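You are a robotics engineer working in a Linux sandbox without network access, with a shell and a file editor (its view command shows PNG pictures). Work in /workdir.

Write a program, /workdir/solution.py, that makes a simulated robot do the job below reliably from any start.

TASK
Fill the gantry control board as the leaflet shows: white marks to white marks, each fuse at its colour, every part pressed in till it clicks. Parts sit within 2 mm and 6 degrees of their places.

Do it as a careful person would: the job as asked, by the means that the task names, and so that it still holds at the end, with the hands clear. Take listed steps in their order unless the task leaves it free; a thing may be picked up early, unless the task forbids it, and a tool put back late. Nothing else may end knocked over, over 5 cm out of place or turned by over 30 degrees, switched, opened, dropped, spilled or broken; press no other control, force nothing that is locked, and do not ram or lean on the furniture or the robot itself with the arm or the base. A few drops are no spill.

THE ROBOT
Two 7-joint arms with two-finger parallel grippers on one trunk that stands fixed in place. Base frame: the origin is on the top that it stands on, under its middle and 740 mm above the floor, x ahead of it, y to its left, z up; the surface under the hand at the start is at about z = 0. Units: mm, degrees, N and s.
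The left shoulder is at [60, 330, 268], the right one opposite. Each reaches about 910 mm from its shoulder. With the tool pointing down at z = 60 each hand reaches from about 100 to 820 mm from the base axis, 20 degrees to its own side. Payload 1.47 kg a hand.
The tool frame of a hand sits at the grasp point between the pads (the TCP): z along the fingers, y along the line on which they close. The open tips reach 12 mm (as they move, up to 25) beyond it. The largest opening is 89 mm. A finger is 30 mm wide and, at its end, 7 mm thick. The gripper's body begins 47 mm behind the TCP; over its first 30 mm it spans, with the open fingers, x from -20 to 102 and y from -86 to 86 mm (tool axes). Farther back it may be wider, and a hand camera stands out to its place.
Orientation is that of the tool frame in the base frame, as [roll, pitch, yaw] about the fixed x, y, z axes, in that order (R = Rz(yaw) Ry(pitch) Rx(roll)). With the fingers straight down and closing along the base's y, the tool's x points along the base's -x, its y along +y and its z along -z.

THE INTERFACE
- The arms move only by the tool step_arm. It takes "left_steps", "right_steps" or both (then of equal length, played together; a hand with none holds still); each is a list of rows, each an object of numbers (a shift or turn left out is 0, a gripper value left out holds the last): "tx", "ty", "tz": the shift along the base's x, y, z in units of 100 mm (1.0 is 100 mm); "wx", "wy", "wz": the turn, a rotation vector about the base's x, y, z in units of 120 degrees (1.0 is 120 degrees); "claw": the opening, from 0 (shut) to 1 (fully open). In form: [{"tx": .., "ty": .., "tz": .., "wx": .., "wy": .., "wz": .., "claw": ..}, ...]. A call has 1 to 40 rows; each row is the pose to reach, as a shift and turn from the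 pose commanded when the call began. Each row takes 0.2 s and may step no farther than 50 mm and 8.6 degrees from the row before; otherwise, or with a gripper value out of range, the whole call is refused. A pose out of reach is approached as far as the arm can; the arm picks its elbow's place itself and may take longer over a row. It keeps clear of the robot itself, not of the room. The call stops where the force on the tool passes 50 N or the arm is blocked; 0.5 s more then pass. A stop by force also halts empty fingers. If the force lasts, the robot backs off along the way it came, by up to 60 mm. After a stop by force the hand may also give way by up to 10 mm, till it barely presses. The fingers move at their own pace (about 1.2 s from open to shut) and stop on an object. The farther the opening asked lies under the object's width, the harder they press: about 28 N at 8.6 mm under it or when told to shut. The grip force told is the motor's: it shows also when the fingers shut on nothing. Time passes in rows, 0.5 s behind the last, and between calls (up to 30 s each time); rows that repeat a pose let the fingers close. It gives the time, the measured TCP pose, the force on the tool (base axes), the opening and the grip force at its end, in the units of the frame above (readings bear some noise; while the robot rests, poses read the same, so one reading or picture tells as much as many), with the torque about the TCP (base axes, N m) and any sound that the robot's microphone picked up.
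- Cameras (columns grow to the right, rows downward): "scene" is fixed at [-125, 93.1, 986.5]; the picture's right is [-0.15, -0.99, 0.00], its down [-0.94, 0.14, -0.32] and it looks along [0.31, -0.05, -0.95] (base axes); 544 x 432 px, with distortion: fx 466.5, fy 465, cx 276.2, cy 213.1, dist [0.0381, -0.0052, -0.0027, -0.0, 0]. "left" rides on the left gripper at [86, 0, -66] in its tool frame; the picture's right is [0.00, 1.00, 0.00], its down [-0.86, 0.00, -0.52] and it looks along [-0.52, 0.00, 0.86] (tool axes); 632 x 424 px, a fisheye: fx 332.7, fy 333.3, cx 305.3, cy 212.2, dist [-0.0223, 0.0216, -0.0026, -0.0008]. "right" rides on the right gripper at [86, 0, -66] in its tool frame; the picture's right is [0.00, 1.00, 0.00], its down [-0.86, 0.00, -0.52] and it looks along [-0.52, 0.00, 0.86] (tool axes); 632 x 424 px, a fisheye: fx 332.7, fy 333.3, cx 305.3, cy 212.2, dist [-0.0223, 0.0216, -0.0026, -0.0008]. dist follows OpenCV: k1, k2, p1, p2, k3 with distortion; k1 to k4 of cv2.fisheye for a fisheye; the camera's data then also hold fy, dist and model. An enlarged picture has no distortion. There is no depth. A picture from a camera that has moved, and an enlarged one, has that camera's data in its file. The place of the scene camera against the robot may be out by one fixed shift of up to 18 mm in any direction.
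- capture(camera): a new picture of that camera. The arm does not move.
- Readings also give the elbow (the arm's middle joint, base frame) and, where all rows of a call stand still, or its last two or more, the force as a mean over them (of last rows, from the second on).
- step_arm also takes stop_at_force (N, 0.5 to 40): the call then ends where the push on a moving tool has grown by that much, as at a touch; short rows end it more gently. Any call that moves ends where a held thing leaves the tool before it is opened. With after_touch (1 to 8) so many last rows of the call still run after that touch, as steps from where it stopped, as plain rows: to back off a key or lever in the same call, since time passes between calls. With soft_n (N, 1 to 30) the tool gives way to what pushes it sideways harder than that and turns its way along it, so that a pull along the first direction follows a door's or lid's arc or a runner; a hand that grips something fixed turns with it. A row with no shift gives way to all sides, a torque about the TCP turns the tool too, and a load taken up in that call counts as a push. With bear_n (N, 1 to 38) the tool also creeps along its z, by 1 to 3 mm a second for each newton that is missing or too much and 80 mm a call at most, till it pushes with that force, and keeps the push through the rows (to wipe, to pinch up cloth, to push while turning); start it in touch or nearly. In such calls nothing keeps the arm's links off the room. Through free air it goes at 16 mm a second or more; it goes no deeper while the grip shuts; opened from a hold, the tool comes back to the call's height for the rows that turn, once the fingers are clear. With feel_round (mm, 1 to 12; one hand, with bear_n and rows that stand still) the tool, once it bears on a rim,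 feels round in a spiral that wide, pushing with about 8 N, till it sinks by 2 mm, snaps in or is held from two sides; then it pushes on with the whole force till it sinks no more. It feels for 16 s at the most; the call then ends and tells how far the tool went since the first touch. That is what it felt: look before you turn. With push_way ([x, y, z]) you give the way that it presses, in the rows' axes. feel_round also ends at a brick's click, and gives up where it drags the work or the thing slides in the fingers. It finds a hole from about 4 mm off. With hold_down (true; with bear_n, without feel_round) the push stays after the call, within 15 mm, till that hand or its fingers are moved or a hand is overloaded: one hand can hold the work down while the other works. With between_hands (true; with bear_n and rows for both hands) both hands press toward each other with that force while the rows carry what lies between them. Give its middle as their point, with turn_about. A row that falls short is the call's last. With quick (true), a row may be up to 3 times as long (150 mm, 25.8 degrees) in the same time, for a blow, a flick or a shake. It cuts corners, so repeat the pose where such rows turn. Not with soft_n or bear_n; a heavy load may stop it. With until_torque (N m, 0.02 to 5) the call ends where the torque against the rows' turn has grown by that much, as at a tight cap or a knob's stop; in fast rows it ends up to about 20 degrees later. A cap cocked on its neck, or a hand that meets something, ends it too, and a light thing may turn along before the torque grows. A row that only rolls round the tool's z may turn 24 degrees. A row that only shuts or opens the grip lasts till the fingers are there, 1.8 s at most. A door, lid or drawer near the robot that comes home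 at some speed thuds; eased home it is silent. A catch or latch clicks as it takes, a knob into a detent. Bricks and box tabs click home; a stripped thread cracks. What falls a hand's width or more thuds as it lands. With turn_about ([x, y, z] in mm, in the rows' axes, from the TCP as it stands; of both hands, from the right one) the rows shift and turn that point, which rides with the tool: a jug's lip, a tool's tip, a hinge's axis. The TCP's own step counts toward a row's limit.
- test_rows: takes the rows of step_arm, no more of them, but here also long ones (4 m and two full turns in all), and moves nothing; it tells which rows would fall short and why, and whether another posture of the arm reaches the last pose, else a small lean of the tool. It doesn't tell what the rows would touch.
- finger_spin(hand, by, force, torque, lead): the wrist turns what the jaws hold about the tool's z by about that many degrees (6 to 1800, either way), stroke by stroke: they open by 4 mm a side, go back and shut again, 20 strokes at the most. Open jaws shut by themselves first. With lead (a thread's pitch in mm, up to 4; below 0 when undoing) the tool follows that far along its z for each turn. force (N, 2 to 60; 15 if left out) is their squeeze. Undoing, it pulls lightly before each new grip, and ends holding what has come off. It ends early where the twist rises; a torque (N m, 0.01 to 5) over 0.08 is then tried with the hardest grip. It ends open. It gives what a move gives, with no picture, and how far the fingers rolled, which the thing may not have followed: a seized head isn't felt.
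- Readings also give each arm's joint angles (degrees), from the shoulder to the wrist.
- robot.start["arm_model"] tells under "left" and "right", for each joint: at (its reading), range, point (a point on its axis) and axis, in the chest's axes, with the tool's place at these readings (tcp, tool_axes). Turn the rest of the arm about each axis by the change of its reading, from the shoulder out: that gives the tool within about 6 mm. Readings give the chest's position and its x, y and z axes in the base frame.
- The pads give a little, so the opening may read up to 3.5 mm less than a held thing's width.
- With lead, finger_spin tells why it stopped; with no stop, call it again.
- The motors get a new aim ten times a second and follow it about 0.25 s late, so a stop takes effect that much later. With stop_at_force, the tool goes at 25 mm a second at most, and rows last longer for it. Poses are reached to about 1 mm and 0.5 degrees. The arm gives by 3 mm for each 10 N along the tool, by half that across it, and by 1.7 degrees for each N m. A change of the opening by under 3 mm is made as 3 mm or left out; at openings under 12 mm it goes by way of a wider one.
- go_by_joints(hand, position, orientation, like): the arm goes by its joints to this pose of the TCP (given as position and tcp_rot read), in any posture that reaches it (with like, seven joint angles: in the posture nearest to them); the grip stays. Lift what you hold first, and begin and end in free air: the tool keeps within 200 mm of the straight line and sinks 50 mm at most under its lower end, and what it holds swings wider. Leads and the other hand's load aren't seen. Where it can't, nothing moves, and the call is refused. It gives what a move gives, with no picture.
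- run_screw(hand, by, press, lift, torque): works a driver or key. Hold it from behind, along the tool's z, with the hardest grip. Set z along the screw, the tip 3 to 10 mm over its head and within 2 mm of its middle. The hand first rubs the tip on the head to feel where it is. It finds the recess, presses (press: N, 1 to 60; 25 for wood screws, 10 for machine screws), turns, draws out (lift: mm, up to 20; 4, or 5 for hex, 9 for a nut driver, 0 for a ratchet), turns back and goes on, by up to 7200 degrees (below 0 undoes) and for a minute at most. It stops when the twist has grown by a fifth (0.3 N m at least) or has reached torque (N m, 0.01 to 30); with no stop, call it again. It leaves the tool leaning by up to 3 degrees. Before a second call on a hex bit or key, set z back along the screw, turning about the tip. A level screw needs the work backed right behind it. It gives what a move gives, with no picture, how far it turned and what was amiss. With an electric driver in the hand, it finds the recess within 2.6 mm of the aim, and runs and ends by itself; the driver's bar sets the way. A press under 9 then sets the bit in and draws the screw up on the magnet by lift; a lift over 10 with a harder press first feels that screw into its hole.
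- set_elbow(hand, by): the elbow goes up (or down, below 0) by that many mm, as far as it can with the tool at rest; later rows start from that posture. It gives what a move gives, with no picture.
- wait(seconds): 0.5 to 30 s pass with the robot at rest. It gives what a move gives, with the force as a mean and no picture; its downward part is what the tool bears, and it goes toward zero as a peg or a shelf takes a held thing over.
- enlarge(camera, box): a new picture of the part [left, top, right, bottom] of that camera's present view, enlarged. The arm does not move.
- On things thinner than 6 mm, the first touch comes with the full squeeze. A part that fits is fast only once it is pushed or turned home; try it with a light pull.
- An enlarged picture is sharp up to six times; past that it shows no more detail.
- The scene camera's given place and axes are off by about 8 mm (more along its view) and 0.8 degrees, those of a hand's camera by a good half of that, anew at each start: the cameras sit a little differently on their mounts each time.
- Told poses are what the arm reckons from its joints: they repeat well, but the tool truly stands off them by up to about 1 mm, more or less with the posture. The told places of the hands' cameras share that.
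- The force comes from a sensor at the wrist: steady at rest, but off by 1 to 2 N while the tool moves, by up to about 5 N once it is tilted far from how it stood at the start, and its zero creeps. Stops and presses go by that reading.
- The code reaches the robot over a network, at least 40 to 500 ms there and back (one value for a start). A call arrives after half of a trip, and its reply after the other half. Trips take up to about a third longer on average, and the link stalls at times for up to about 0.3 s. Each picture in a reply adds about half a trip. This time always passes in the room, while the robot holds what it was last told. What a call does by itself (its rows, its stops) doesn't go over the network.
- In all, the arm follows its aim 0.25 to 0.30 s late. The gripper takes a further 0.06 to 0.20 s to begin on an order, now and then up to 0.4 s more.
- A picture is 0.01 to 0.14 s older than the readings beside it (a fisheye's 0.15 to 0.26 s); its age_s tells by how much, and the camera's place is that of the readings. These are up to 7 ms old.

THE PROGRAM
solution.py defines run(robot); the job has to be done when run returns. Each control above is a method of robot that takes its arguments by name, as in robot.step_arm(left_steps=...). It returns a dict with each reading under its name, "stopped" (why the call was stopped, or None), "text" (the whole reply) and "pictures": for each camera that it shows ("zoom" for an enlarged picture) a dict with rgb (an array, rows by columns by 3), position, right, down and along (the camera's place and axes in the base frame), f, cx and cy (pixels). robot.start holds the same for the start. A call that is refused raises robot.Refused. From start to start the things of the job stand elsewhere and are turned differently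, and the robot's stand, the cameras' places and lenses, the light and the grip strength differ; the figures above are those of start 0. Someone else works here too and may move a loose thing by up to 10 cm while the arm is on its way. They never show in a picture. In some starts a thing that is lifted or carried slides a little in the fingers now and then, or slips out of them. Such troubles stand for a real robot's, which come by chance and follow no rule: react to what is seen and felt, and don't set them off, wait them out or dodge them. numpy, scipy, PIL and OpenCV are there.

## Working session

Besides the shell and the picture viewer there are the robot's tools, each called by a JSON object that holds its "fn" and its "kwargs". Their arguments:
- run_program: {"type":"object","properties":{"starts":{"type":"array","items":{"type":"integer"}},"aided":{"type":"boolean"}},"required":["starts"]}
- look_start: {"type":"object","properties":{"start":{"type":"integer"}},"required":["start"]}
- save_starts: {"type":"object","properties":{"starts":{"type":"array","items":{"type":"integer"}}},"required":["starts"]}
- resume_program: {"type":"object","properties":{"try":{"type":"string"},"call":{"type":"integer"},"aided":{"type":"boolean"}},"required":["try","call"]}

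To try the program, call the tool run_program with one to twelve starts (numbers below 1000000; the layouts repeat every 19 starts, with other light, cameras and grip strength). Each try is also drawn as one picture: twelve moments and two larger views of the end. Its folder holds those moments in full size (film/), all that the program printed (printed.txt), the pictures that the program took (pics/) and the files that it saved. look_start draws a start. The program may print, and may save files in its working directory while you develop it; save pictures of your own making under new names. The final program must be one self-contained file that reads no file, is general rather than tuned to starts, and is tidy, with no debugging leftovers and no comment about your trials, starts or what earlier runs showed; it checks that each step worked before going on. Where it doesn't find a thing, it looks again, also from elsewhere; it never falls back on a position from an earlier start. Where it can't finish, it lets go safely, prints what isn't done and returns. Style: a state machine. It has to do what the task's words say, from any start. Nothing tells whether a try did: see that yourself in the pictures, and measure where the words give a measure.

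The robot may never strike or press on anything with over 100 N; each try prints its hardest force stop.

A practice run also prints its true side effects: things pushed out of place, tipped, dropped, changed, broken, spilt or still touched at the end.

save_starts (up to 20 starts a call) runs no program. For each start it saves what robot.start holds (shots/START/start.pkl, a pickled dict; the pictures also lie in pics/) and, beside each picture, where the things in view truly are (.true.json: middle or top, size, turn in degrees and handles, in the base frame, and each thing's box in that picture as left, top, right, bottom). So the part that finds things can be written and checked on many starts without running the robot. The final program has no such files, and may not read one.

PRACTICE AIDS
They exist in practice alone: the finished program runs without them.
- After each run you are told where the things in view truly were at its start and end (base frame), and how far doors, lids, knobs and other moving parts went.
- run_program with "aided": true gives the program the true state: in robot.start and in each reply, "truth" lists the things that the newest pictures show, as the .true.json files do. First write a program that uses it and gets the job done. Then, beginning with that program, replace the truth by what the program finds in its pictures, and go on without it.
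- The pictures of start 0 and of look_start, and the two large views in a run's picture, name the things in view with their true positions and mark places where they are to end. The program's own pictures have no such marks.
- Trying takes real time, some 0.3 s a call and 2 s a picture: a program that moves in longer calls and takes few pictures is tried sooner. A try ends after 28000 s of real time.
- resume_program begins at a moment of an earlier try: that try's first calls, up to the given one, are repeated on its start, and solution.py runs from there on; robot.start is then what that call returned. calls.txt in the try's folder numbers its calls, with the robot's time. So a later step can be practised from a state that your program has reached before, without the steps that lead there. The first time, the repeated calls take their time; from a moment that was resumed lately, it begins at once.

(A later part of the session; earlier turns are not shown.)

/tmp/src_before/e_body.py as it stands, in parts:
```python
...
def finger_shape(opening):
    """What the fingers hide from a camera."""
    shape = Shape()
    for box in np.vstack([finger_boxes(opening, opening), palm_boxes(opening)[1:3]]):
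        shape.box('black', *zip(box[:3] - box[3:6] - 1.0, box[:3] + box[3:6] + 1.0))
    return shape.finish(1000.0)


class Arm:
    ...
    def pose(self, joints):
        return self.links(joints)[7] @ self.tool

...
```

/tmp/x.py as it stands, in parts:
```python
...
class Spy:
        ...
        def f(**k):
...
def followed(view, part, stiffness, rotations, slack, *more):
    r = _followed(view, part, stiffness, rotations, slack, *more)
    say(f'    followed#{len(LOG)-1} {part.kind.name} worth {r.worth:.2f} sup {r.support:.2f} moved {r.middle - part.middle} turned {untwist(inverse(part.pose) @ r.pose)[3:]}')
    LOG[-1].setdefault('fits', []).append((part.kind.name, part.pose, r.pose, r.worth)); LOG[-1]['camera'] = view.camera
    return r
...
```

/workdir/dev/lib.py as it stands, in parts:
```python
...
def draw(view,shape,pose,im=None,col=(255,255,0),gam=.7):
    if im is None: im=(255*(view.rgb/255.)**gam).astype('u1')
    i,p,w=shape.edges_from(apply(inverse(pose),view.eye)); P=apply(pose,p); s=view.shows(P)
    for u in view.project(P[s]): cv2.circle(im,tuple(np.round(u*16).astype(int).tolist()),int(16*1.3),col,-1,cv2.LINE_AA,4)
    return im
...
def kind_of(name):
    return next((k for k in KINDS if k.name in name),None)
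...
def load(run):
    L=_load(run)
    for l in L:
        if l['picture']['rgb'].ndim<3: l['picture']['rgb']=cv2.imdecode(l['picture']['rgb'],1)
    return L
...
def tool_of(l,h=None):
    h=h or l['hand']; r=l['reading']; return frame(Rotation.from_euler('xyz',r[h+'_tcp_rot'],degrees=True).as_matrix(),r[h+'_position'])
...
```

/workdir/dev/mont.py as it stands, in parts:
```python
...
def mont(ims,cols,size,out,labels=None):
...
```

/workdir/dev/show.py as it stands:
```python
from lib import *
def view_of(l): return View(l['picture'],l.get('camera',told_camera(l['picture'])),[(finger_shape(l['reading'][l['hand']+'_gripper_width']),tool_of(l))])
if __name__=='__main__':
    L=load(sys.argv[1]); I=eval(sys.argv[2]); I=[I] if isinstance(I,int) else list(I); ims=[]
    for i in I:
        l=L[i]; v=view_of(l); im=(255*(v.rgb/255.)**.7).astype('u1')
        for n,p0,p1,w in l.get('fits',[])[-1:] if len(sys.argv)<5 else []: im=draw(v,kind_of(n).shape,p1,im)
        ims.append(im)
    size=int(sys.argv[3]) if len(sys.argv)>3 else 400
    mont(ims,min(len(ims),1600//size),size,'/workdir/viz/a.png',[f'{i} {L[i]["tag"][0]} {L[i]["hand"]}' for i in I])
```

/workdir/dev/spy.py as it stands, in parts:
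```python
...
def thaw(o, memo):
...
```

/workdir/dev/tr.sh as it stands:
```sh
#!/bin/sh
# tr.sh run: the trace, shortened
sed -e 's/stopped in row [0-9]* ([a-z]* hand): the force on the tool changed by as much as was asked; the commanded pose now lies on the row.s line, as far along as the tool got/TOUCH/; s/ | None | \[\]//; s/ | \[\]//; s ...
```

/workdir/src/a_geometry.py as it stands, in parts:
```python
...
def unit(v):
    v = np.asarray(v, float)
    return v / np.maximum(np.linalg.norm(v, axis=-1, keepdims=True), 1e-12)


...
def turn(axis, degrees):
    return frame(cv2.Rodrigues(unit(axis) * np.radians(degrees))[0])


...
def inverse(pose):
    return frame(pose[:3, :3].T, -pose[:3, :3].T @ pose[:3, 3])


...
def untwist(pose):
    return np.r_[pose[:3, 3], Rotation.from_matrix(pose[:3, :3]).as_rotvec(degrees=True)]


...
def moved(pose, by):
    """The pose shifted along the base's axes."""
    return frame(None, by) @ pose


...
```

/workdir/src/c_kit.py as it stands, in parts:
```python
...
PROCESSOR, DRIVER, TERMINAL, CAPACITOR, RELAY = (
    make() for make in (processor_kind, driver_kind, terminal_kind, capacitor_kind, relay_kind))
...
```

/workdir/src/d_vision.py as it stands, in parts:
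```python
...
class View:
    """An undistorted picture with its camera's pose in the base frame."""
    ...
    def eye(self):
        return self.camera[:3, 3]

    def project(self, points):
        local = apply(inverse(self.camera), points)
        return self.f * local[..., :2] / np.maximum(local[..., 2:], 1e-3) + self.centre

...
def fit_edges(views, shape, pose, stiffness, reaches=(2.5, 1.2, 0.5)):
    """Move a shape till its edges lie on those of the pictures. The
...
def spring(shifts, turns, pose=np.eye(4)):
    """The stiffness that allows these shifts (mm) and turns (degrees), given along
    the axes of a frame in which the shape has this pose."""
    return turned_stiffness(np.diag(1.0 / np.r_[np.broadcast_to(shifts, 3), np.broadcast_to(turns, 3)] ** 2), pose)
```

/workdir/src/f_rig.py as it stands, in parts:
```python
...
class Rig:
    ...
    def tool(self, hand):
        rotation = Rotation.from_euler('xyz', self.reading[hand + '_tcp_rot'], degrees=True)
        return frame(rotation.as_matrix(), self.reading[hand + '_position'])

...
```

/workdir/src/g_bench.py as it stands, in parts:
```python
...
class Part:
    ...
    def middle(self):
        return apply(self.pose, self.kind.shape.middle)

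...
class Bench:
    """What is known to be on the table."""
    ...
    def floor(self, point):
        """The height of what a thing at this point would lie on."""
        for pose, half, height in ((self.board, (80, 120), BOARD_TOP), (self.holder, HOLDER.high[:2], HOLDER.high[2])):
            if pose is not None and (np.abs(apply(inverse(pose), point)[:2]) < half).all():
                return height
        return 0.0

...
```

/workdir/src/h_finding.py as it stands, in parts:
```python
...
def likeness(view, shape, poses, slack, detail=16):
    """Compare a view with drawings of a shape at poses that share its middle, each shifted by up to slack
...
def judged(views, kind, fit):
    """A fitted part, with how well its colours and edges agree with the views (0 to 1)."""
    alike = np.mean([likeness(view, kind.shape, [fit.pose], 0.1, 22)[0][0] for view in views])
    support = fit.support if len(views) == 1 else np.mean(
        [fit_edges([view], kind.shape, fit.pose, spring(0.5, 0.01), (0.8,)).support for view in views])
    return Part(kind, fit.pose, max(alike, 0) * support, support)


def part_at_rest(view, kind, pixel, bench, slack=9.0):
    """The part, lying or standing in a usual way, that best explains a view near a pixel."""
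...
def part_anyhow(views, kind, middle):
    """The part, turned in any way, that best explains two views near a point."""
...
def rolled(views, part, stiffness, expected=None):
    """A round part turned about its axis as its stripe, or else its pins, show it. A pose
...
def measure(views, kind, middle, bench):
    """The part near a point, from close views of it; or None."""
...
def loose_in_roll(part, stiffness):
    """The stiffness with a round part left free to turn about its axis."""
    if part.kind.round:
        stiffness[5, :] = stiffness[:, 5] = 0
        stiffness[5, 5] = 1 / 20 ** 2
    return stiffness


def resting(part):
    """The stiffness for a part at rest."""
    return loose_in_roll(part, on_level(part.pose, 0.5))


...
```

View /workdir/viz/a.png

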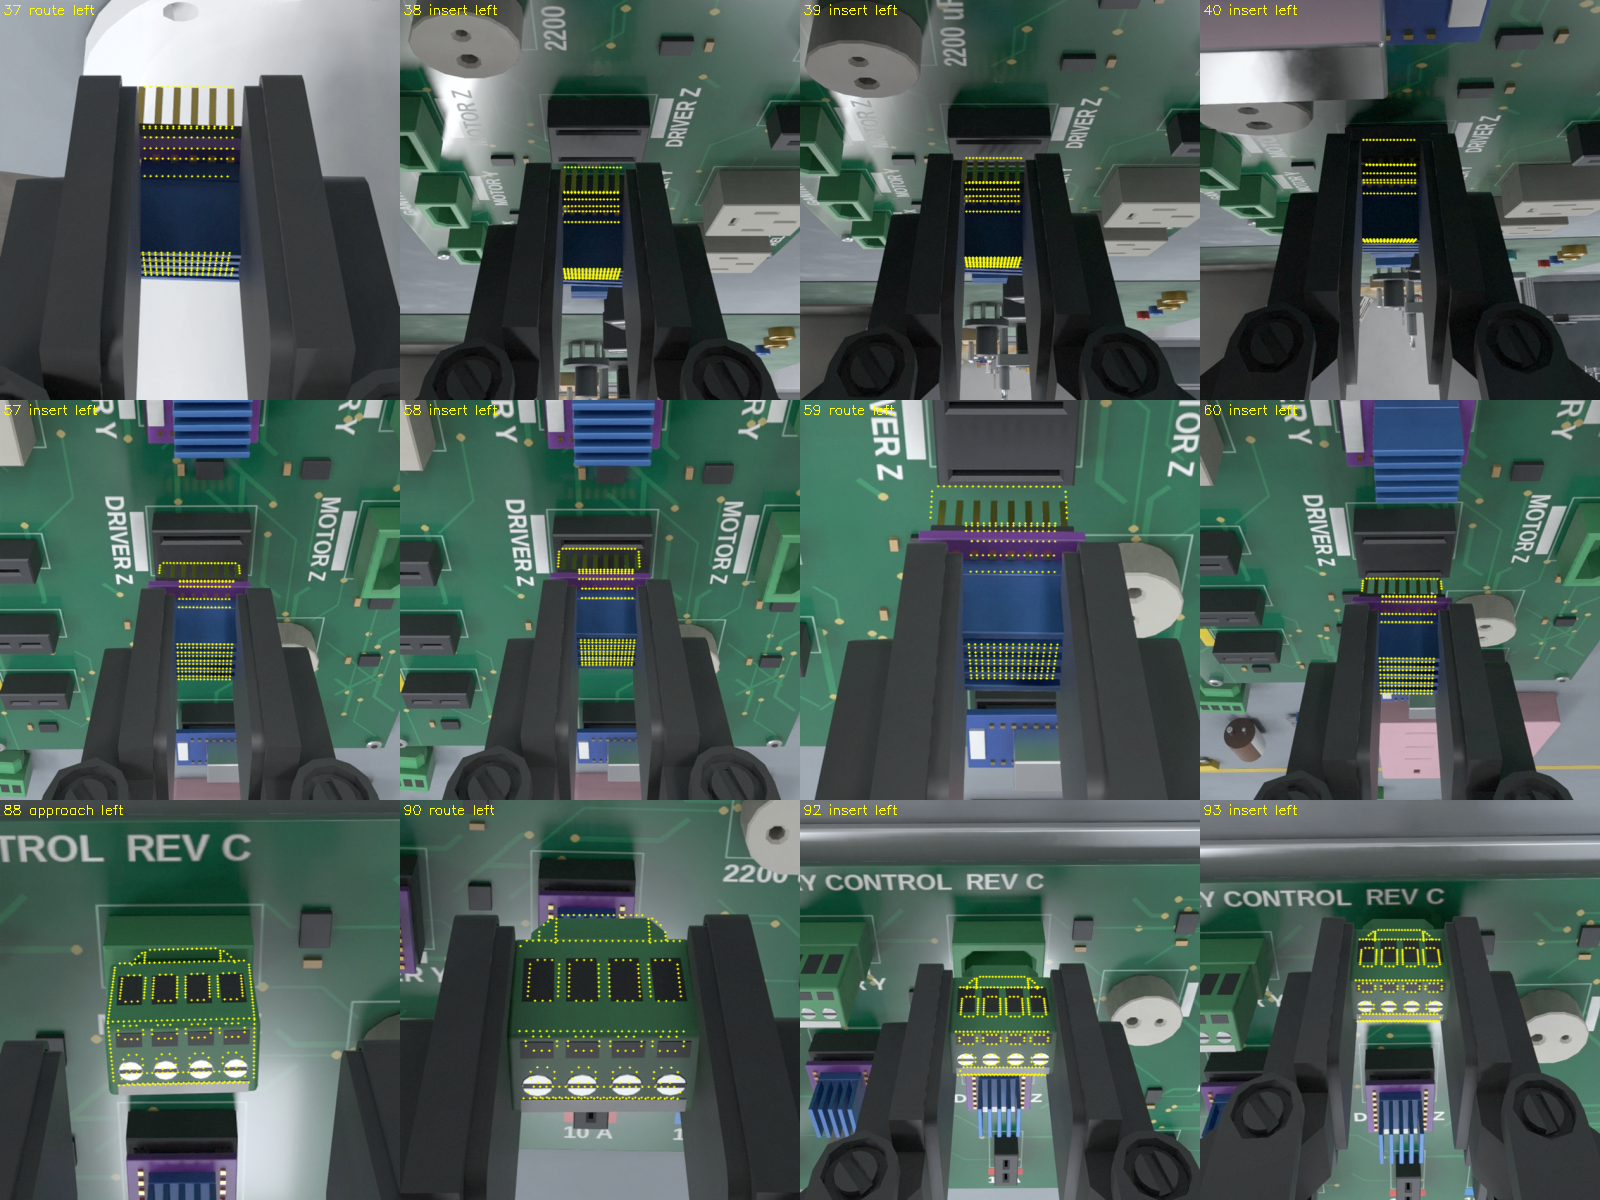

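```bash
cd /workdir/dev; ls ../runs | tail -12; cat > t_held.py <<'E'
"""replay the held views: 'still' against 'turned' hypotheses"""
from show import *
def hyp(view,part,tool):
    grip=inverse(tool)@part.pose
    still=followed(view,part,loose_in_roll(part,spring((1.5,0.4,1.2),(0.2,0.5,0.2),grip)),[np.eye(4)],5)
    turned=followed(view,part,loose_in_roll(part,spring((1.5,0.4,1.2),(0.2,3,0.2),grip)),[turn(tool[:3,1],a) for a in range(-40,41,5)],7)
    return still,turned
for run in sys.argv[1:]:
    L=load(run); grip=None; last=None
    for i,l in enumerate(L):
        if not l.get('fits') or l['tag'][0] not in('route','insert'):
            if l['tag'][0] in('approach','pass_over','verify'): grip=None
            continue
        n,p0,p1,w=l['fits'][-1]; tool=tool_of(l); v=view_of(l)
        if grip is None: grip=inverse(tool)@p0
        part=Part(kind_of(n),tool@grip); a,b=hyp(v,part,tool)
        d=lambda f:np.r_[(f.middle-part.middle)@tool[:3,:3],untwist(inverse(tool)@f.pose@inverse(part.pose)@tool)[4]]
        take=b.worth>1.2*a.worth and b.support>a.support+.05
        print(f'{run[:3]} {i:3} {l["tag"][0]:6} {n[:9]:9} still w{a.worth:.2f} s{a.support:.2f} {d(a).round(1)}  turned w{b.worth:.2f} s{b.support:.2f} {d(b).round(1)}','<<<' if take else '')
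        s=b if take else a
        astray,ray=s.middle-part.middle,unit(v.eye-part.middle); trust=max(0,.85-abs(astray@np.cross(ray,tool[:3,1]))/2)
        grip=inverse(tool)@moved(s.pose,-trust*(astray@ray)*ray)
E
OMP_NUM_THREADS=1 python t_held.py 027_start1 > /tmp/h1.txt & OMP_NUM_THREADS=1 python t_held.py 024_start0 019_start4 > /tmp/h2.txt; wait; cat /tmp/h1.txt /tmp/h2.txt
```

```text
017_start4
018_start4
019_start4
020_start4
021_start4
022_start4
023_start4
024_start0
024_start1
025_start1
026_start0
027_start1
027  21 route  processor still w0.61 s0.77 [ 0.1  0.2 -0.5 -0.1]  turned w0.62 s0.78 [ 0.   0.2 -0.4 -0.1] 
027  22 insert processor still w0.53 s0.76 [ 0.1 -0.1 -0.  -0.1]  turned w0.54 s0.76 [ 0.1 -0.1 -0.  -0.1] 
027  23 insert processor still w0.52 s0.77 [ 0.1 -0.  -0.1 -0. ]  turned w0.52 s0.77 [ 0.1 -0.  -0.1 -0. ] 
027  26 route  driver    still w0.52 s0.83 [ 0.9  0.2 -0.6 -0.3]  turned w0.53 s0.84 [ 0.7  0.2 -0.4 -1.1] 
027  27 insert driver    still w0.55 s0.83 [ 0.6  0.  -0.6 -0.1]  turned w0.55 s0.83 [ 0.6  0.  -0.6 -0.4] 
027  28 insert driver    still w0.47 s0.77 [ 0.9 -0.  -1.1 -0.2]  turned w0.46 s0.77 [ 0.5 -0.  -0.7 -0.6] 
027  32 route  driver    still w0.62 s0.85 [ 0.5  0.3 -0.2  0.4]  turned w0.62 s0.86 [ 0.6  0.2 -0.2  0.7] 
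027  33 insert driver    still w0.62 s0.84 [ 0.4  0.1 -0.3  0.3]  turned w0.62 s0.84 [ 0.4  0.1 -0.2  0.6] 
027  34 insert driver    still w0.60 s0.84 [ 0.4  0.  -0.4  0.2]  turned w0.64 s0.87 [ 0.6 -0.  -0.4  0.9] 
027  37 route  driver    still w0.26 s0.65 [-0.2 -0.   0.1  0.3]  turned w0.29 s0.72 [-0.  -0.   0.4  2.9] 
027  38 insert driver    still w0.27 s0.60 [ 0.  -0.   0.  -0.2]  turned w0.35 s0.63 [0.1 0.  0.4 2.7] 
027  39 insert driver    still w0.23 s0.59 [-0.5 -0.   0.3 -0.2]  turned w0.25 s0.60 [-0.3  0.   0.3  2.5] 
027  40 insert driver    still w0.12 s0.42 [ 0.8  0.  -0.2  0.1]  turned w0.20 s0.58 [-0.2  0.   0.5  7.4] <<<
027  56 route  driver    still w0.49 s0.65 [0.1 0.4 0.2 0.1]  turned w0.49 s0.66 [ 0.8  0.3 -0.3  0.7] 
027  57 insert driver    still w0.47 s0.80 [ 1.2 -0.6 -0.2 -0. ]  turned w0.41 s0.66 [ 1.6 -0.4 -1.1  1.2] 
027  58 insert driver    still w0.49 s0.84 [-0.2  0.5  0.2  0.1]  turned w0.49 s0.84 [-0.2  0.5  0.2  0.2] 
027  59 route  driver    still w0.59 s0.87 [-0.2  0.1  0.1 -0.2]  turned w0.60 s0.87 [-0.2  0.1  0.1 -0.4] 
027  60 insert driver    still w0.58 s0.88 [-0.   0.1  0.1 -0.2]  turned w0.57 s0.88 [-0.   0.1  0.1 -0.3] 
027  62 route  driver    still w0.43 s0.81 [ 0.1 -0.  -0.2 -0.3]  turned w0.43 s0.82 [-0.  -0.  -0.2 -1.2] 
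027  63 insert driver    still w0.30 s0.82 [ 0.3  0.  -0.4 -0.3]  turned w0.30 s0.82 [ 0.2  0.  -0.3 -0.5] 
027  64 insert driver    still w0.23 s0.83 [ 0.4 -0.  -0.4 -0.2]  turned w0.23 s0.84 [ 0.4  0.  -0.4 -0.3] 
027  67 route  terminal  still w0.59 s0.79 [ 0.3  0.5  0.2 -0.3]  turned w0.59 s0.79 [ 0.3  0.5  0.1 -0.6] 
027  68 insert terminal  still w0.63 s0.81 [-0.  -0.1 -0.  -0.4]  turned w0.63 s0.81 [-0.  -0.1 -0.1 -0.5] 
027  69 insert terminal  still w0.54 s0.82 [ 0.1  0.  -0.1 -0.1]  turned w0.54 s0.82 [ 0.1  0.  -0.1 -0.1] 
027  74 route  terminal  still w0.63 s0.77 [-0.4  0.9 -0.4  0.2]  turned w0.63 s0.77 [-0.4  0.9 -0.5  0.6] 
027  75 insert terminal  still w0.43 s0.75 [-0.  -0.1  0.1 -0.1]  turned w0.43 s0.75 [-0.1 -0.1  0.1 -0.4] 
027  76 insert terminal  still w0.41 s0.74 [ 0.1 -0.   0.   0. ]  turned w0.41 s0.75 [ 0.1 -0.   0.1  0.8] 
027  81 route  terminal  still w0.56 s0.87 [0.1 0.2 0.2 0.4]  turned w0.56 s0.88 [0.1 0.2 0.1 1.6] 
027  83 route  terminal  still w0.56 s0.81 [-0.3  0.1 -0.5 -0.5]  turned w0.56 s0.81 [-0.3  0.1 -0.6 -1. ] 
027  84 insert terminal  still w0.54 s0.79 [ 0.1 -0.  -0.1 -0.4]  turned w0.55 s0.80 [ 0.1 -0.  -0.2 -0.5] 
027  85 insert terminal  still w0.58 s0.80 [ 0.1 -0.  -0.1 -0.1]  turned w0.58 s0.80 [ 0.1 -0.  -0.1 -0.2] 
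027  90 route  terminal  still w0.38 s0.48 [-1.4  0.5 -0.  -0.2]  turned w0.42 s0.53 [-1.2  0.5 -0.1  3.1] 
027  91 insert terminal  still w0.40 s0.47 [ 0.6 -0.1 -0.7 -0.5]  turned w0.43 s0.51 [ 0.4 -0.1 -0.3  2.8] 
027  92 insert terminal  still w0.35 s0.47 [ 0.7  0.  -0.6 -0.3]  turned w0.34 s0.46 [ 0.9  0.  -0.6 -1.4] 
027  93 insert terminal  still w0.30 s0.47 [ 0.6 -0.1 -0.8 -0.1]  turned w0.29 s0.45 [ 1.  -0.1 -1.1 -1.7] 
027 101 route  terminal  still w0.62 s0.84 [-0.1 -0.1  0.1  0.3]  turned w0.63 s0.85 [-0.1 -0.1  0.   0.5] 
027 103 route  terminal  still w0.36 s0.82 [ 0.2 -0.  -0.4  0. ]  turned w0.36 s0.81 [ 0.2 -0.  -0.4 -0. ] 
027 104 insert terminal  still w0.27 s0.77 [ 0.2  0.  -0.3  0.2]  turned w0.27 s0.77 [ 0.2  0.  -0.3  0.3] 
027 105 insert terminal  still w0.32 s0.79 [ 0.2 -0.  -0.2  0.1]  turned w0.32 s0.79 [ 0.1 -0.  -0.2 -0. ] 
027 110 route  capacitor still w0.45 s0.89 [ 0.3  0.  -0.4 -0.1]  turned w0.45 s0.89 [ 0.3  0.  -0.3 -0.2] 
027 112 route  capacitor still w0.55 s0.94 [-0.8  0.2  0.3  0.4]  turned w0.55 s0.94 [-0.8  0.2  0.3  0.4] 
027 113 insert capacitor still w0.57 s0.92 [-0.4 -0.1  0.4  0. ]  turned w0.57 s0.92 [-0.4 -0.1  0.4  0.1] 
027 114 insert capacitor still w0.56 s0.92 [-0.4  0.   0.4  0.1]  turned w0.57 s0.92 [-0.4  0.   0.4  0.1] 
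027 119 route  yellow fu still w0.54 s0.69 [ 0.5 -0.7 -0.1  0.3]  turned w0.56 s0.71 [ 0.5 -0.6 -0.2  3. ] 
027 121 route  yellow fu still w0.13 s0.71 [-0.1 -0.1 -0.4 -0. ]  turned w0.13 s0.68 [-0.1 -0.1 -0.4  0. ] 
027 122 insert yellow fu still w0.17 s0.80 [ 0.3 -0.2  0.1  0. ]  turned w0.39 s0.75 [ 6.5  0.3 -0.3 42.5] 
027 123 insert yellow fu still w0.16 s0.82 [ 0.  -0.  -0.1 -0. ]  turned w0.28 s0.59 [ 6.2 -0.5 -0.4 41.8] 
027 128 route  blue fuse still w0.70 s0.81 [-0.6 -0.1 -0.3 -0.3]  turned w0.70 s0.81 [-0.6 -0.1 -0.3 -0.7] 
027 130 route  blue fuse still w0.15 s0.84 [-0.5  0.2 -0.  -0. ]  turned w0.14 s0.82 [-0.4  0.2 -0.2 -0.2] 
027 131 insert blue fuse still w0.19 s0.76 [ 0.2 -0.1 -0.3 -0. ]  turned w0.21 s0.76 [ 0.1 -0.1 -0.2 -1.4] 
027 132 insert blue fuse still w0.15 s0.75 [ 0.3 -0.1 -0.3 -0. ]  turned w0.14 s0.73 [ 0.1 -0.1 -0.1 -1.7] 
027 137 route  red fuse  still w0.73 s0.88 [-0.2  0.3  0.2 -0.3]  turned w0.73 s0.88 [-0.2  0.3  0.3 -0.5] 
027 139 route  red fuse  still w0.25 s0.73 [ 0.2  0.1 -0.7 -0. ]  turned w0.27 s0.78 [ 0.1  0.1 -0.7 -1.1] 
027 140 insert red fuse  still w0.18 s0.73 [ 0.2 -0.2 -0.1  0. ]  turned w0.17 s0.71 [ 0.2 -0.2 -0.2  0.5] 
027 141 insert red fuse  still w0.15 s0.75 [ 0.1 -0.  -0.1  0.1]  turned w0.14 s0.73 [ 0.1 -0.1 -0.1  0.5] 
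027 145 route  relay     still w0.88 s0.96 [ 0.2  0.2 -0.3  0. ]  turned w0.88 s0.96 [ 0.2  0.2 -0.3 -0.1] 
027 146 insert relay     still w0.79 s0.94 [ 0.1 -0.  -0.2  0.1]  turned w0.79 s0.94 [ 0.1 -0.  -0.2  0.1] 
027 147 insert relay     still w0.75 s0.94 [ 0.1 -0.  -0.1  0.2]  turned w0.76 s0.94 [ 0.1 -0.  -0.1  0.2] 
027 150 route  relay     still w0.69 s0.96 [ 0.3  0.3 -0.   0.2]  turned w0.69 s0.96 [ 0.3  0.3 -0.   0.3] 
027 151 insert relay     still w0.82 s0.97 [ 0.1 -0.  -0.1  0.1]  turned w0.82 s0.97 [ 0.  -0.  -0.1  0.2] 
027 152 insert relay     still w0.57 s0.90 [ 0.2  0.  -0.2  0.2]  turned w0.57 s0.91 [ 0.2 -0.  -0.2  0.2] 
024  23 route  processor still w0.59 s0.76 [ 0.5  0.2 -0.1 -0.3]  turned w0.59 s0.76 [ 0.5  0.2 -0.  -0.4] 
024  24 insert processor still w0.56 s0.73 [ 0.3  0.  -0.4 -0.1]  turned w0.56 s0.74 [ 0.3  0.  -0.4 -0.1] 
024  25 insert processor still w0.51 s0.68 [ 0.3  0.1 -0.1  0.2]  turned w0.50 s0.65 [ 0.3  0.1 -0.1  0.5] 
024  28 route  driver    still w0.61 s0.88 [-0.1  0.3  0.1  0.2]  turned w0.61 s0.88 [-0.1  0.3  0.1  0.3] 
024  29 insert driver    still w0.56 s0.87 [ 0.4 -0.  -0.5 -0.2]  turned w0.56 s0.86 [ 0.2 -0.  -0.2 -0.6] 
024  30 insert driver    still w0.53 s0.86 [ 0.3  0.  -0.3  0.1]  turned w0.53 s0.86 [ 0.2  0.  -0.2  0.5] 
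024  31 insert driver    still w0.54 s0.87 [ 0.3 -0.  -0.6  0. ]  turned w0.54 s0.87 [ 0.1 -0.  -0.4 -0.1] 
024  32 route  driver    still w0.63 s0.87 [-0.2  0.  -0.2 -0.2]  turned w0.62 s0.88 [-0.2  0.  -0.3 -1. ] 
024  34 route  driver    still w0.51 s0.86 [ 0.4  0.2 -0.6 -0.6]  turned w0.51 s0.88 [ 0.   0.2 -0.2 -1.9] 
024  35 insert driver    still w0.36 s0.81 [ 0.2 -0.1 -0.2 -0.5]  turned w0.37 s0.82 [ 0.1 -0.1 -0.1 -1.3] 
024  36 insert driver    still w0.24 s0.80 [ 0.3  0.  -0.3 -0.4]  turned w0.25 s0.80 [ 0.2  0.  -0.2 -0.9] 
024  39 route  driver    still w0.39 s0.69 [ 5.3  0.5 -0.4 -0.9]  turned w0.37 s0.65 [ 5.3  0.5 -0.3 -7.6] 
024  40 route  driver    still w0.41 s0.72 [-1.7 -0.1  1.3 -0.2]  turned w0.43 s0.78 [ 1.1 -0.1  0.6 15.4] 
024  41 route  driver    still w0.51 s0.83 [-1.8 -0.1  0.8  0.1]  turned w0.52 s0.85 [-1.8 -0.1  1.2  2.4] 
024  42 route  driver    still w0.49 s0.81 [-0.7 -0.   0.7  0.1]  turned w0.52 s0.86 [-1.1 -0.   1.5  2.2] 
024  43 route  driver    still w0.49 s0.82 [-0.7 -0.   0.7  0.3]  turned w0.51 s0.86 [-1.1 -0.1  1.5  2.1] 
024  44 route  driver    still w0.52 s0.85 [-1.1 -0.1  1.1  0.3]  turned w0.53 s0.88 [-1.  -0.1  1.3  1.9] 
024  45 route  driver    still w0.52 s0.85 [-0.7  0.   0.6  0.2]  turned w0.53 s0.87 [-0.6  0.   0.8  1.6] 
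024  46 route  driver    still w0.51 s0.84 [-0.9 -0.   0.9  0.1]  turned w0.51 s0.85 [-0.5 -0.   0.8  1.4] 
024  47 route  driver    still w0.52 s0.86 [-0.8 -0.1  0.9  0.1]  turned w0.53 s0.88 [-0.8 -0.1  1.   1.1] 
024  48 route  driver    still w0.51 s0.84 [-0.8 -0.   0.8  0. ]  turned w0.51 s0.86 [-0.9 -0.   1.   1.1] 
024  49 route  driver    still w0.52 s0.85 [-0.7 -0.1  0.7  0. ]  turned w0.52 s0.88 [-0.7 -0.1  1.   1.2] 
024  51 route  driver    still w0.61 s0.82 [-0.1  0.4 -0.2 -0.2]  turned w0.61 s0.83 [-0.2  0.4 -0.1 -0.5] 
024  52 insert driver    still w0.49 s0.83 [ 0.1  0.  -0.1 -0.5]  turned w0.50 s0.85 [ 0.1  0.  -0.1 -0.9] 
024  53 insert driver    still w0.34 s0.81 [ 0.1  0.1 -0.  -0.4]  turned w0.35 s0.79 [-0.2  0.   0.3 -0.8] 
024  56 route  driver    still w0.42 s0.87 [ 0.2  0.3 -0.2 -0.1]  turned w0.42 s0.87 [ 0.1  0.3 -0.2 -0.2] 
024  57 insert driver    still w0.45 s0.75 [ 0.5  0.  -0.4  0.1]  turned w0.45 s0.75 [ 0.6  0.  -0.5  0.4] 
024  58 insert driver    still w0.42 s0.80 [ 0.3  0.  -0.3  0.1]  turned w0.41 s0.80 [ 0.3  0.  -0.2 -0.2] 
024  61 route  terminal  still w0.64 s0.84 [ 0.2 -0.  -0.3 -1.3]  turned w0.65 s0.85 [ 0.2 -0.  -0.4 -2.2] 
024  62 insert terminal  still w0.58 s0.79 [ 0.4 -0.  -0.3  0.1]  turned w0.58 s0.79 [ 0.4 -0.  -0.3  0.1] 
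024  63 insert terminal  still w0.59 s0.82 [ 0.2 -0.  -0.5 -0.7]  turned w0.58 s0.82 [ 0.1 -0.  -0.3 -0.8] 
024  66 route  terminal  still w0.66 s0.83 [ 0.2 -0.1 -0.2  0.1]  turned w0.66 s0.83 [ 0.2 -0.1 -0.2  0.2] 
024  67 insert terminal  still w0.54 s0.72 [ 1.1 -0.   0.5  0.2]  turned w0.55 s0.74 [ 1.7 -0.   0.3  1.7] 
024  68 insert terminal  still w0.51 s0.77 [ 0.  -0.   0.   0.4]  turned w0.51 s0.78 [ 0.3 -0.  -0.   1.1] 
024  73 route  terminal  still w0.65 s0.95 [0.2 0.1 0.4 0.5]  turned w0.65 s0.96 [0.4 0.1 0.3 1.7] 
024  77 route  terminal  still w0.56 s0.87 [-0.1  0.1  0.2  0.3]  turned w0.56 s0.87 [-0.1  0.1  0.1  0.7] 
024  79 route  terminal  still w0.43 s0.81 [-0.3 -0.1  0.3 -0. ]  turned w0.44 s0.82 [-0.3 -0.1  0.2 -0.2] 
024  80 insert terminal  still w0.25 s0.73 [-0.3 -0.   0.1 -0. ]  turned w0.24 s0.71 [-0.4 -0.   0.1 -0.8] 
024  81 insert terminal  still w0.31 s0.79 [-0.4 -0.   0.3 -0.1]  turned w0.30 s0.77 [-0.4 -0.   0.2 -0.6] 
024  86 route  capacitor still w0.49 s0.92 [ 0.2 -0.1 -0.6  0.2]  turned w0.49 s0.91 [ 0.2 -0.1 -0.6  0.3] 
024  88 route  capacitor still w0.34 s0.93 [-0.9  0.2  1.   0.4]  turned w0.35 s0.93 [-1.   0.2  1.   0.5] 
024  89 insert capacitor still w0.61 s0.92 [-1.2 -0.1  1.2  0.1]  turned w0.61 s0.92 [-1.2 -0.1  1.2  0.1] 
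024  90 route  capacitor still w0.61 s0.92 [-1.  -0.   1.1  0.2]  turned w0.61 s0.92 [-1.  -0.   1.1  0.2] 
024  91 insert capacitor still w0.59 s0.95 [-0.8  0.   0.8 -0.1]  turned w0.59 s0.95 [-0.8  0.   0.8 -0.1] 
024  92 route  capacitor still w0.06 s0.34 [ 0.3 -0.8 -0.5 -0.1]  turned w0.20 s0.29 [-9.8  2.3 -1.3 31. ] 
024  97 route  capacitor still w0.40 s0.91 [-0.2  0.1  0.6 -0.1]  turned w0.40 s0.90 [0.3 0.1 0.1 0.8] 
024  99 route  capacitor still w0.39 s0.78 [ 1.9  0.1 -0.6  0.6]  turned w0.40 s0.78 [ 2.2  0.1 -0.9  1.1] 
024 101 route  capacitor still w0.63 s0.91 [-0.9 -0.   1.   0.6]  turned w0.64 s0.91 [-1.  -0.   1.   0.7] 
024 102 route  capacitor still w0.69 s0.93 [-0.8 -0.   0.9  0. ]  turned w0.69 s0.93 [-0.8 -0.   0.9  0.1] 
024 103 route  capacitor still w0.65 s0.93 [-0.7  0.1  0.7 -0.1]  turned w0.65 s0.93 [-0.7  0.1  0.7 -0.1] 
024 104 route  capacitor still w0.65 s0.93 [-0.6 -0.   0.6  0. ]  turned w0.65 s0.93 [-0.6 -0.   0.6  0. ] 
024 105 route  capacitor still w0.65 s0.93 [-0.5 -0.   0.6  0. ]  turned w0.65 s0.93 [-0.5 -0.   0.6  0. ] 
024 106 route  capacitor still w0.64 s0.93 [-0.5 -0.   0.5  0. ]  turned w0.64 s0.93 [-0.5 -0.   0.5  0. ] 
024 107 route  capacitor still w0.65 s0.93 [-0.4 -0.   0.4  0. ]  turned w0.65 s0.93 [-0.4 -0.   0.4  0. ] 
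024 108 route  capacitor still w0.65 s0.93 [-0.4 -0.   0.4  0. ]  turned w0.65 s0.93 [-0.4 -0.   0.4  0. ] 
024 109 route  capacitor still w0.65 s0.93 [-0.3 -0.   0.3 -0. ]  turned w0.65 s0.93 [-0.3 -0.   0.4 -0. ] 
024 110 route  capacitor still w0.65 s0.93 [-0.3 -0.   0.3  0. ]  turned w0.65 s0.93 [-0.3 -0.   0.3  0. ] 
024 111 route  capacitor still w0.64 s0.93 [-0.3 -0.   0.3  0. ]  turned w0.65 s0.93 [-0.3 -0.   0.3  0. ] 
024 112 route  capacitor still w0.65 s0.93 [-0.2 -0.   0.3  0. ]  turned w0.65 s0.93 [-0.2 -0.   0.3  0. ] 
024 113 route  capacitor still w0.65 s0.93 [-0.2 -0.   0.2 -0. ]  turned w0.65 s0.93 [-0.2 -0.   0.2 -0. ] 
024 114 route  capacitor still w0.65 s0.93 [-0.2 -0.   0.2 -0. ]  turned w0.65 s0.93 [-0.2 -0.   0.2 -0. ] 
019  23 route  processor still w0.55 s0.81 [-0.7 -0.1 -0.   0. ]  turned w0.55 s0.81 [-0.7 -0.1 -0.   0. ] 
```

```bash
cd /workdir/dev; python show.py 027_start1 '[67,90,66,88,87,86]' 530
```

```text
(no output)
```

View /workdir/viz/a.png

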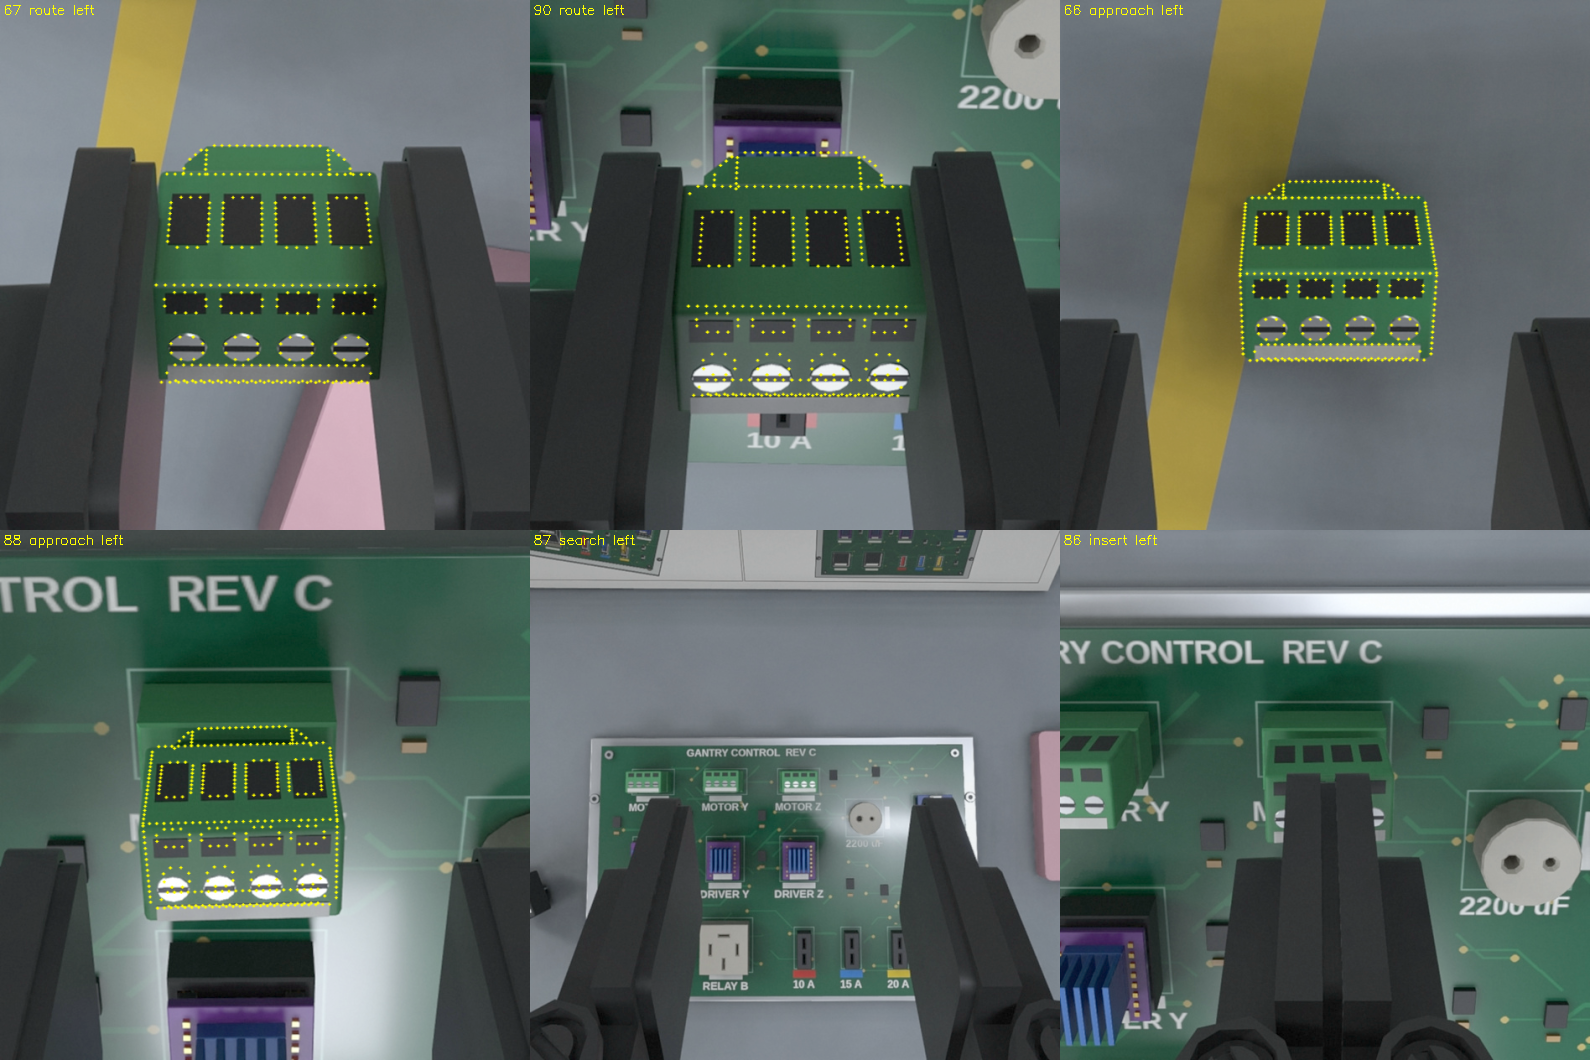

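```bash
cd /workdir/dev; ./tr.sh 026 | grep -v "{} pos" | cut -c1-170 | head -70; python show.py 026_start0 '[4,5,6,7,23,24,25,26]' 400
```

```text
[S0 c560 t=787 real=0] insert 2200 uF
 TROUBLE the capacitor has slipped in the right hand
[S1 c566 t=797 real=6] recover 2200 uF
[S2 c570 t=801 real=9] search 2200 uF
[S3 c573 t=804 real=13] locate 2200 uF
 inspect [233.12 -156.13 8.76] (([232.84, -156.83, 8.59]), ([-1. , -0.01, -0.]), 0.66)
[S4 c579 t=812 real=20] approach 2200 uF
 plan [232.84 -156.83 9.01] ('left', 4.7, 'hold1 w18 +13 z[1. 0.01 0.] x[0. 0. -1.] tip[5.02 0.07 -2.] A78')
 followed#4 capacitor worth 0.74 sup 0.89 moved [-0.31 -0.28 0.67] turned [0.03 0.03 -0.01]
[S5 c585 t=843 real=53] pick 2200 uF
 #588 left {'saf': 4.0} pos [218.5, -156.6, 29.3] F [-1.0, -1.0, 0.8] w 30.8 g 0.0
[S6 c591 t=850 real=57] route 2200 uF
 followed#5 capacitor worth 0.41 sup 0.84 moved [1.81 0.02 -1.36] turned [0.45 -1.11 0.59]
 meeting hold1 w18 +13 z[1. 0. -0.02] x[-0.02 -0.01 -1.] tip[3.8 -0.27 -3.42] A74 -> hold1 w18 +11 z[0. 0. -1.] x[-0. -1. 0.] tip[0. 0. 14.94] A93 [('left', ([298.38, 43.
[S7 c593 t=851 real=61] pass_over 2200 uF
 TROUBLE the left hand was stopped (left hand): the held thing left the tool; the commanded pose is now the measured one
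[S8 c594 t=856 real=65] recover 2200 uF
[S9 c598 t=860 real=66] search 2200 uF
[S10 c602 t=867 real=72] locate 2200 uF
 inspect [339. 376.38 9.24] None
[S11 c612 t=884 real=86] locate 2200 uF
 inspect [267.76 374.97 8.96] None
[S12 c621 t=896 real=97] locate 2200 uF
 inspect [564.29 376.36 9.46] None
[S13 c631 t=910 real=109] locate 2200 uF
 inspect [578.07 374.6 9.13] None
[S14 c642 t=926 real=122] locate 2200 uF
 inspect [589.99 374.6 9.11] None
[S15 c652 t=940 real=135] locate 2200 uF
 inspect [303.24 -120.05 9.24] None
[S16 c662 t=955 real=148] locate 2200 uF
 inspect [224.09 374.35 9.26] None
[S17 c672 t=972 real=162] locate 2200 uF
 inspect [195.47 375.47 9.18] None
[S18 c681 t=984 real=175] locate 2200 uF
 inspect [660.62 374.73 9.24] None
[S19 c690 t=996 real=183] locate 2200 uF
 inspect [632.6 374.39 9.37] None
[S20 c704 t=1012 real=197] locate 2200 uF
 inspect [411.09 374.77 9.2] None
[S21 c713 t=1026 real=210] locate 2200 uF
 inspect [485.7 374.61 9.32] None
[S22 c722 t=1038 real=222] locate 2200 uF
 inspect [536.56 374.65 9.26] None
[S23 c731 t=1050 real=234] locate 2200 uF
 inspect [526.06 374.6 9.18] None
[S24 c741 t=1062 real=248] locate 2200 uF
 inspect [246.05 118.86 20.62] None
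[S25 c747 t=1070 real=257] locate 2200 uF
 inspect [244.55 64.61 20.83] None
[S26 c753 t=1078 real=266] locate 2200 uF
[S27 c753 t=1078 real=266] survey 2200 uF
[S28 c790 t=1124 real=319] locate 2200 uF
 inspect [288.99 375.37 9.01] None
[S29 c800 t=1151 real=342] locate 2200 uF
 inspect [467.14 374.93 9.02] None
[S30 c809 t=1164 real=359] locate 2200 uF
 inspect [323.45 374.59 9.19] None
[S31 c818 t=1177 real=411] locate 2200 uF
 inspect [173.97 374.92 8.89] None
[S32 c827 t=1189 real=422] locate 2200 uF
 inspect [384.02 374.89 9.26] None
[S33 c836 t=1201 real=432] locate 2200 uF
 inspect [309.16 380.15 11.64] None
[S34 c842 t=1208 real=439] locate 2200 uF
[S35 c842 t=1208 real=439] survey 2200 uF
[S36 c876 t=1256 real=482] locate 2200 uF
 inspect [137.19 367.16 8.94] None
[S37 c886 t=1288 real=502] locate 2200 uF
 inspect [130.29 375.12 8.89] None
```

View /workdir/viz/a.png

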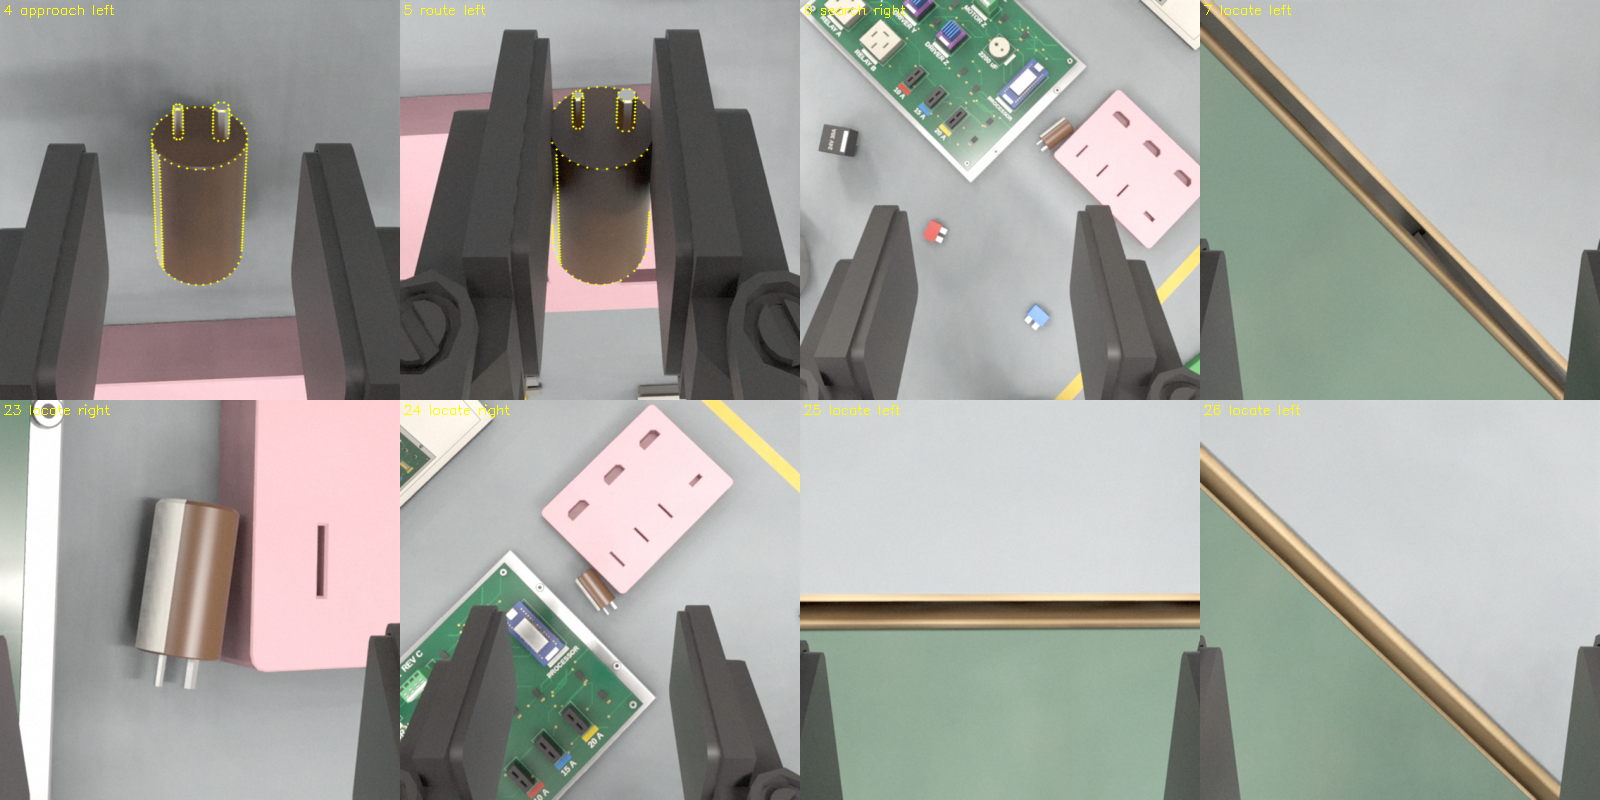

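```bash
cd /workdir/dev; cat > t_m.py <<'E'
from show import *
L=load('026_start0'); S=pickle.load(open('/workdir/runs/026_start0/states.pkl','rb'))
exec(open('spy.py').read().split("def freeze")[1].join(["def freeze",""]).split("def holders")[0])
st=thaw(S[10]['state'],{}); b=Bench(**st['bench']); corr=st['rig']['correction']; mount=st['rig']['mount']
def vw(i):
    l=L[i]; h=l['hand']; return View(l['picture'],tool_of(l)@mount[h]@corr[h],[(finger_shape(l['reading'][h+'_gripper_width']),tool_of(l))])
print([(p.middle.round(),round(p.worth,2)) for p in b.loose+b.doubtful if p.kind is CAPACITOR])
V=[vw(22),vw(23)]; m=np.array([303.24,-120.05,9.24])
for v in V+[vw(6),vw(24)]:
    p=part_at_rest(v,CAPACITOR,v.project(m),b); print(p and (p.middle,p.pose[:3,2],p.worth,p.support), b.floor(m))
r=measure(V,CAPACITOR,m,b); print(r and (r.middle,r.worth,r.support))
p=part_anyhow(V,CAPACITOR,m); print(p.middle,p.worth,p.support); q=rolled(V,p,loose_in_roll(p,spring(1,2))); print(q.worth,q.support)
mont([draw(v,CAPACITOR.shape,q.pose) for v in V],2,500,'/workdir/viz/a.png')
E
python t_m.py
```

```text
[(array([339., 376.,   9.]), np.float64(0.28)), (array([246., 119.,  21.]), np.float64(0.32)), (array([245.,  65.,  21.]), np.float64(0.3)), (array([282., 376.,   9.]), np.float64(0.27)), (array([564., 376.,   9.]), np.float64(0.26)), (array([ 303., -120.,    9.]), np.float64(0.26)), (array([186., 376.,   9.]), np.float64(0.25)), (array([242., 376.,   9.]), np.float64(0.24)), (array([606., 376.,   9.]), np.float64(0.24)), (array([369., 376.,   9.]), np.float64(0.23)), (array([481., 376.,   9.]), np.float64(0.23)), (array([537., 376.,   9.]), np.float64(0.22))]
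(array([ 302.86, -118.21,    8.98]), array([ 0.99, -0.13, -0.  ]), np.float64(0.3080867379745565), np.float64(0.5096605597246994)) 0.0
(array([ 301.13, -132.78,    9.02]), array([1., 0., 0.]), np.float64(0.212796592959148), np.float64(0.2670149151115033)) 0.0
(array([ 303.49, -116.41,    9.03]), array([ 0.99, -0.13,  0.  ]), np.float64(0.5569076057139196), np.float64(0.772245905539456)) 0.0
(array([ 302.2 , -127.33,    8.97]), array([ 1.,  0., -0.]), np.float64(0.2065985669270779), np.float64(0.2624429637053813)) 0.0
None
[ 302.05 -129.85    8.31] 0.1839516528550408 0.27026718083978873
0.1926831916560936 0.28085889147092363
```

```bash
cd /workdir/dev; cat >> t_m.py <<'E'
p=part_at_rest(vw(6),CAPACITOR,vw(6).project(m),b)
f=fit_edges(V,CAPACITOR.shape,p.pose,resting(p)); g=rolled(V,judged(V,CAPACITOR,f),resting(p)); print(g.middle,g.worth,g.support)
for v in V+[vw(24)]:
    print(likeness(v,CAPACITOR.shape,[g.pose],2,16), likeness(v,CAPACITOR.shape,[moved(g.pose,(0,-15,0))],2,16))
mont([draw(v,CAPACITOR.shape,g.pose) for v in V+[vw(24)]],3,500,'/workdir/viz/a.png')
E
python t_m.py | tail -4
```

```text
[ 303.2  -116.05    9.66] 0.43571878049741786 0.8816669627401662
(array([0.63], dtype=float32), array([[297.26, 306.67]])) (array([-0.12], dtype=float32), array([[375.02, 285.17]]))
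(array([0.53], dtype=float32), array([[303.84, 306.76]])) (array([0.08], dtype=float32), array([[367.49, 306.47]]))
(array([0.63], dtype=float32), array([[314.43, 303.01]])) (array([0.08], dtype=float32), array([[326.41, 288.13]]))
```

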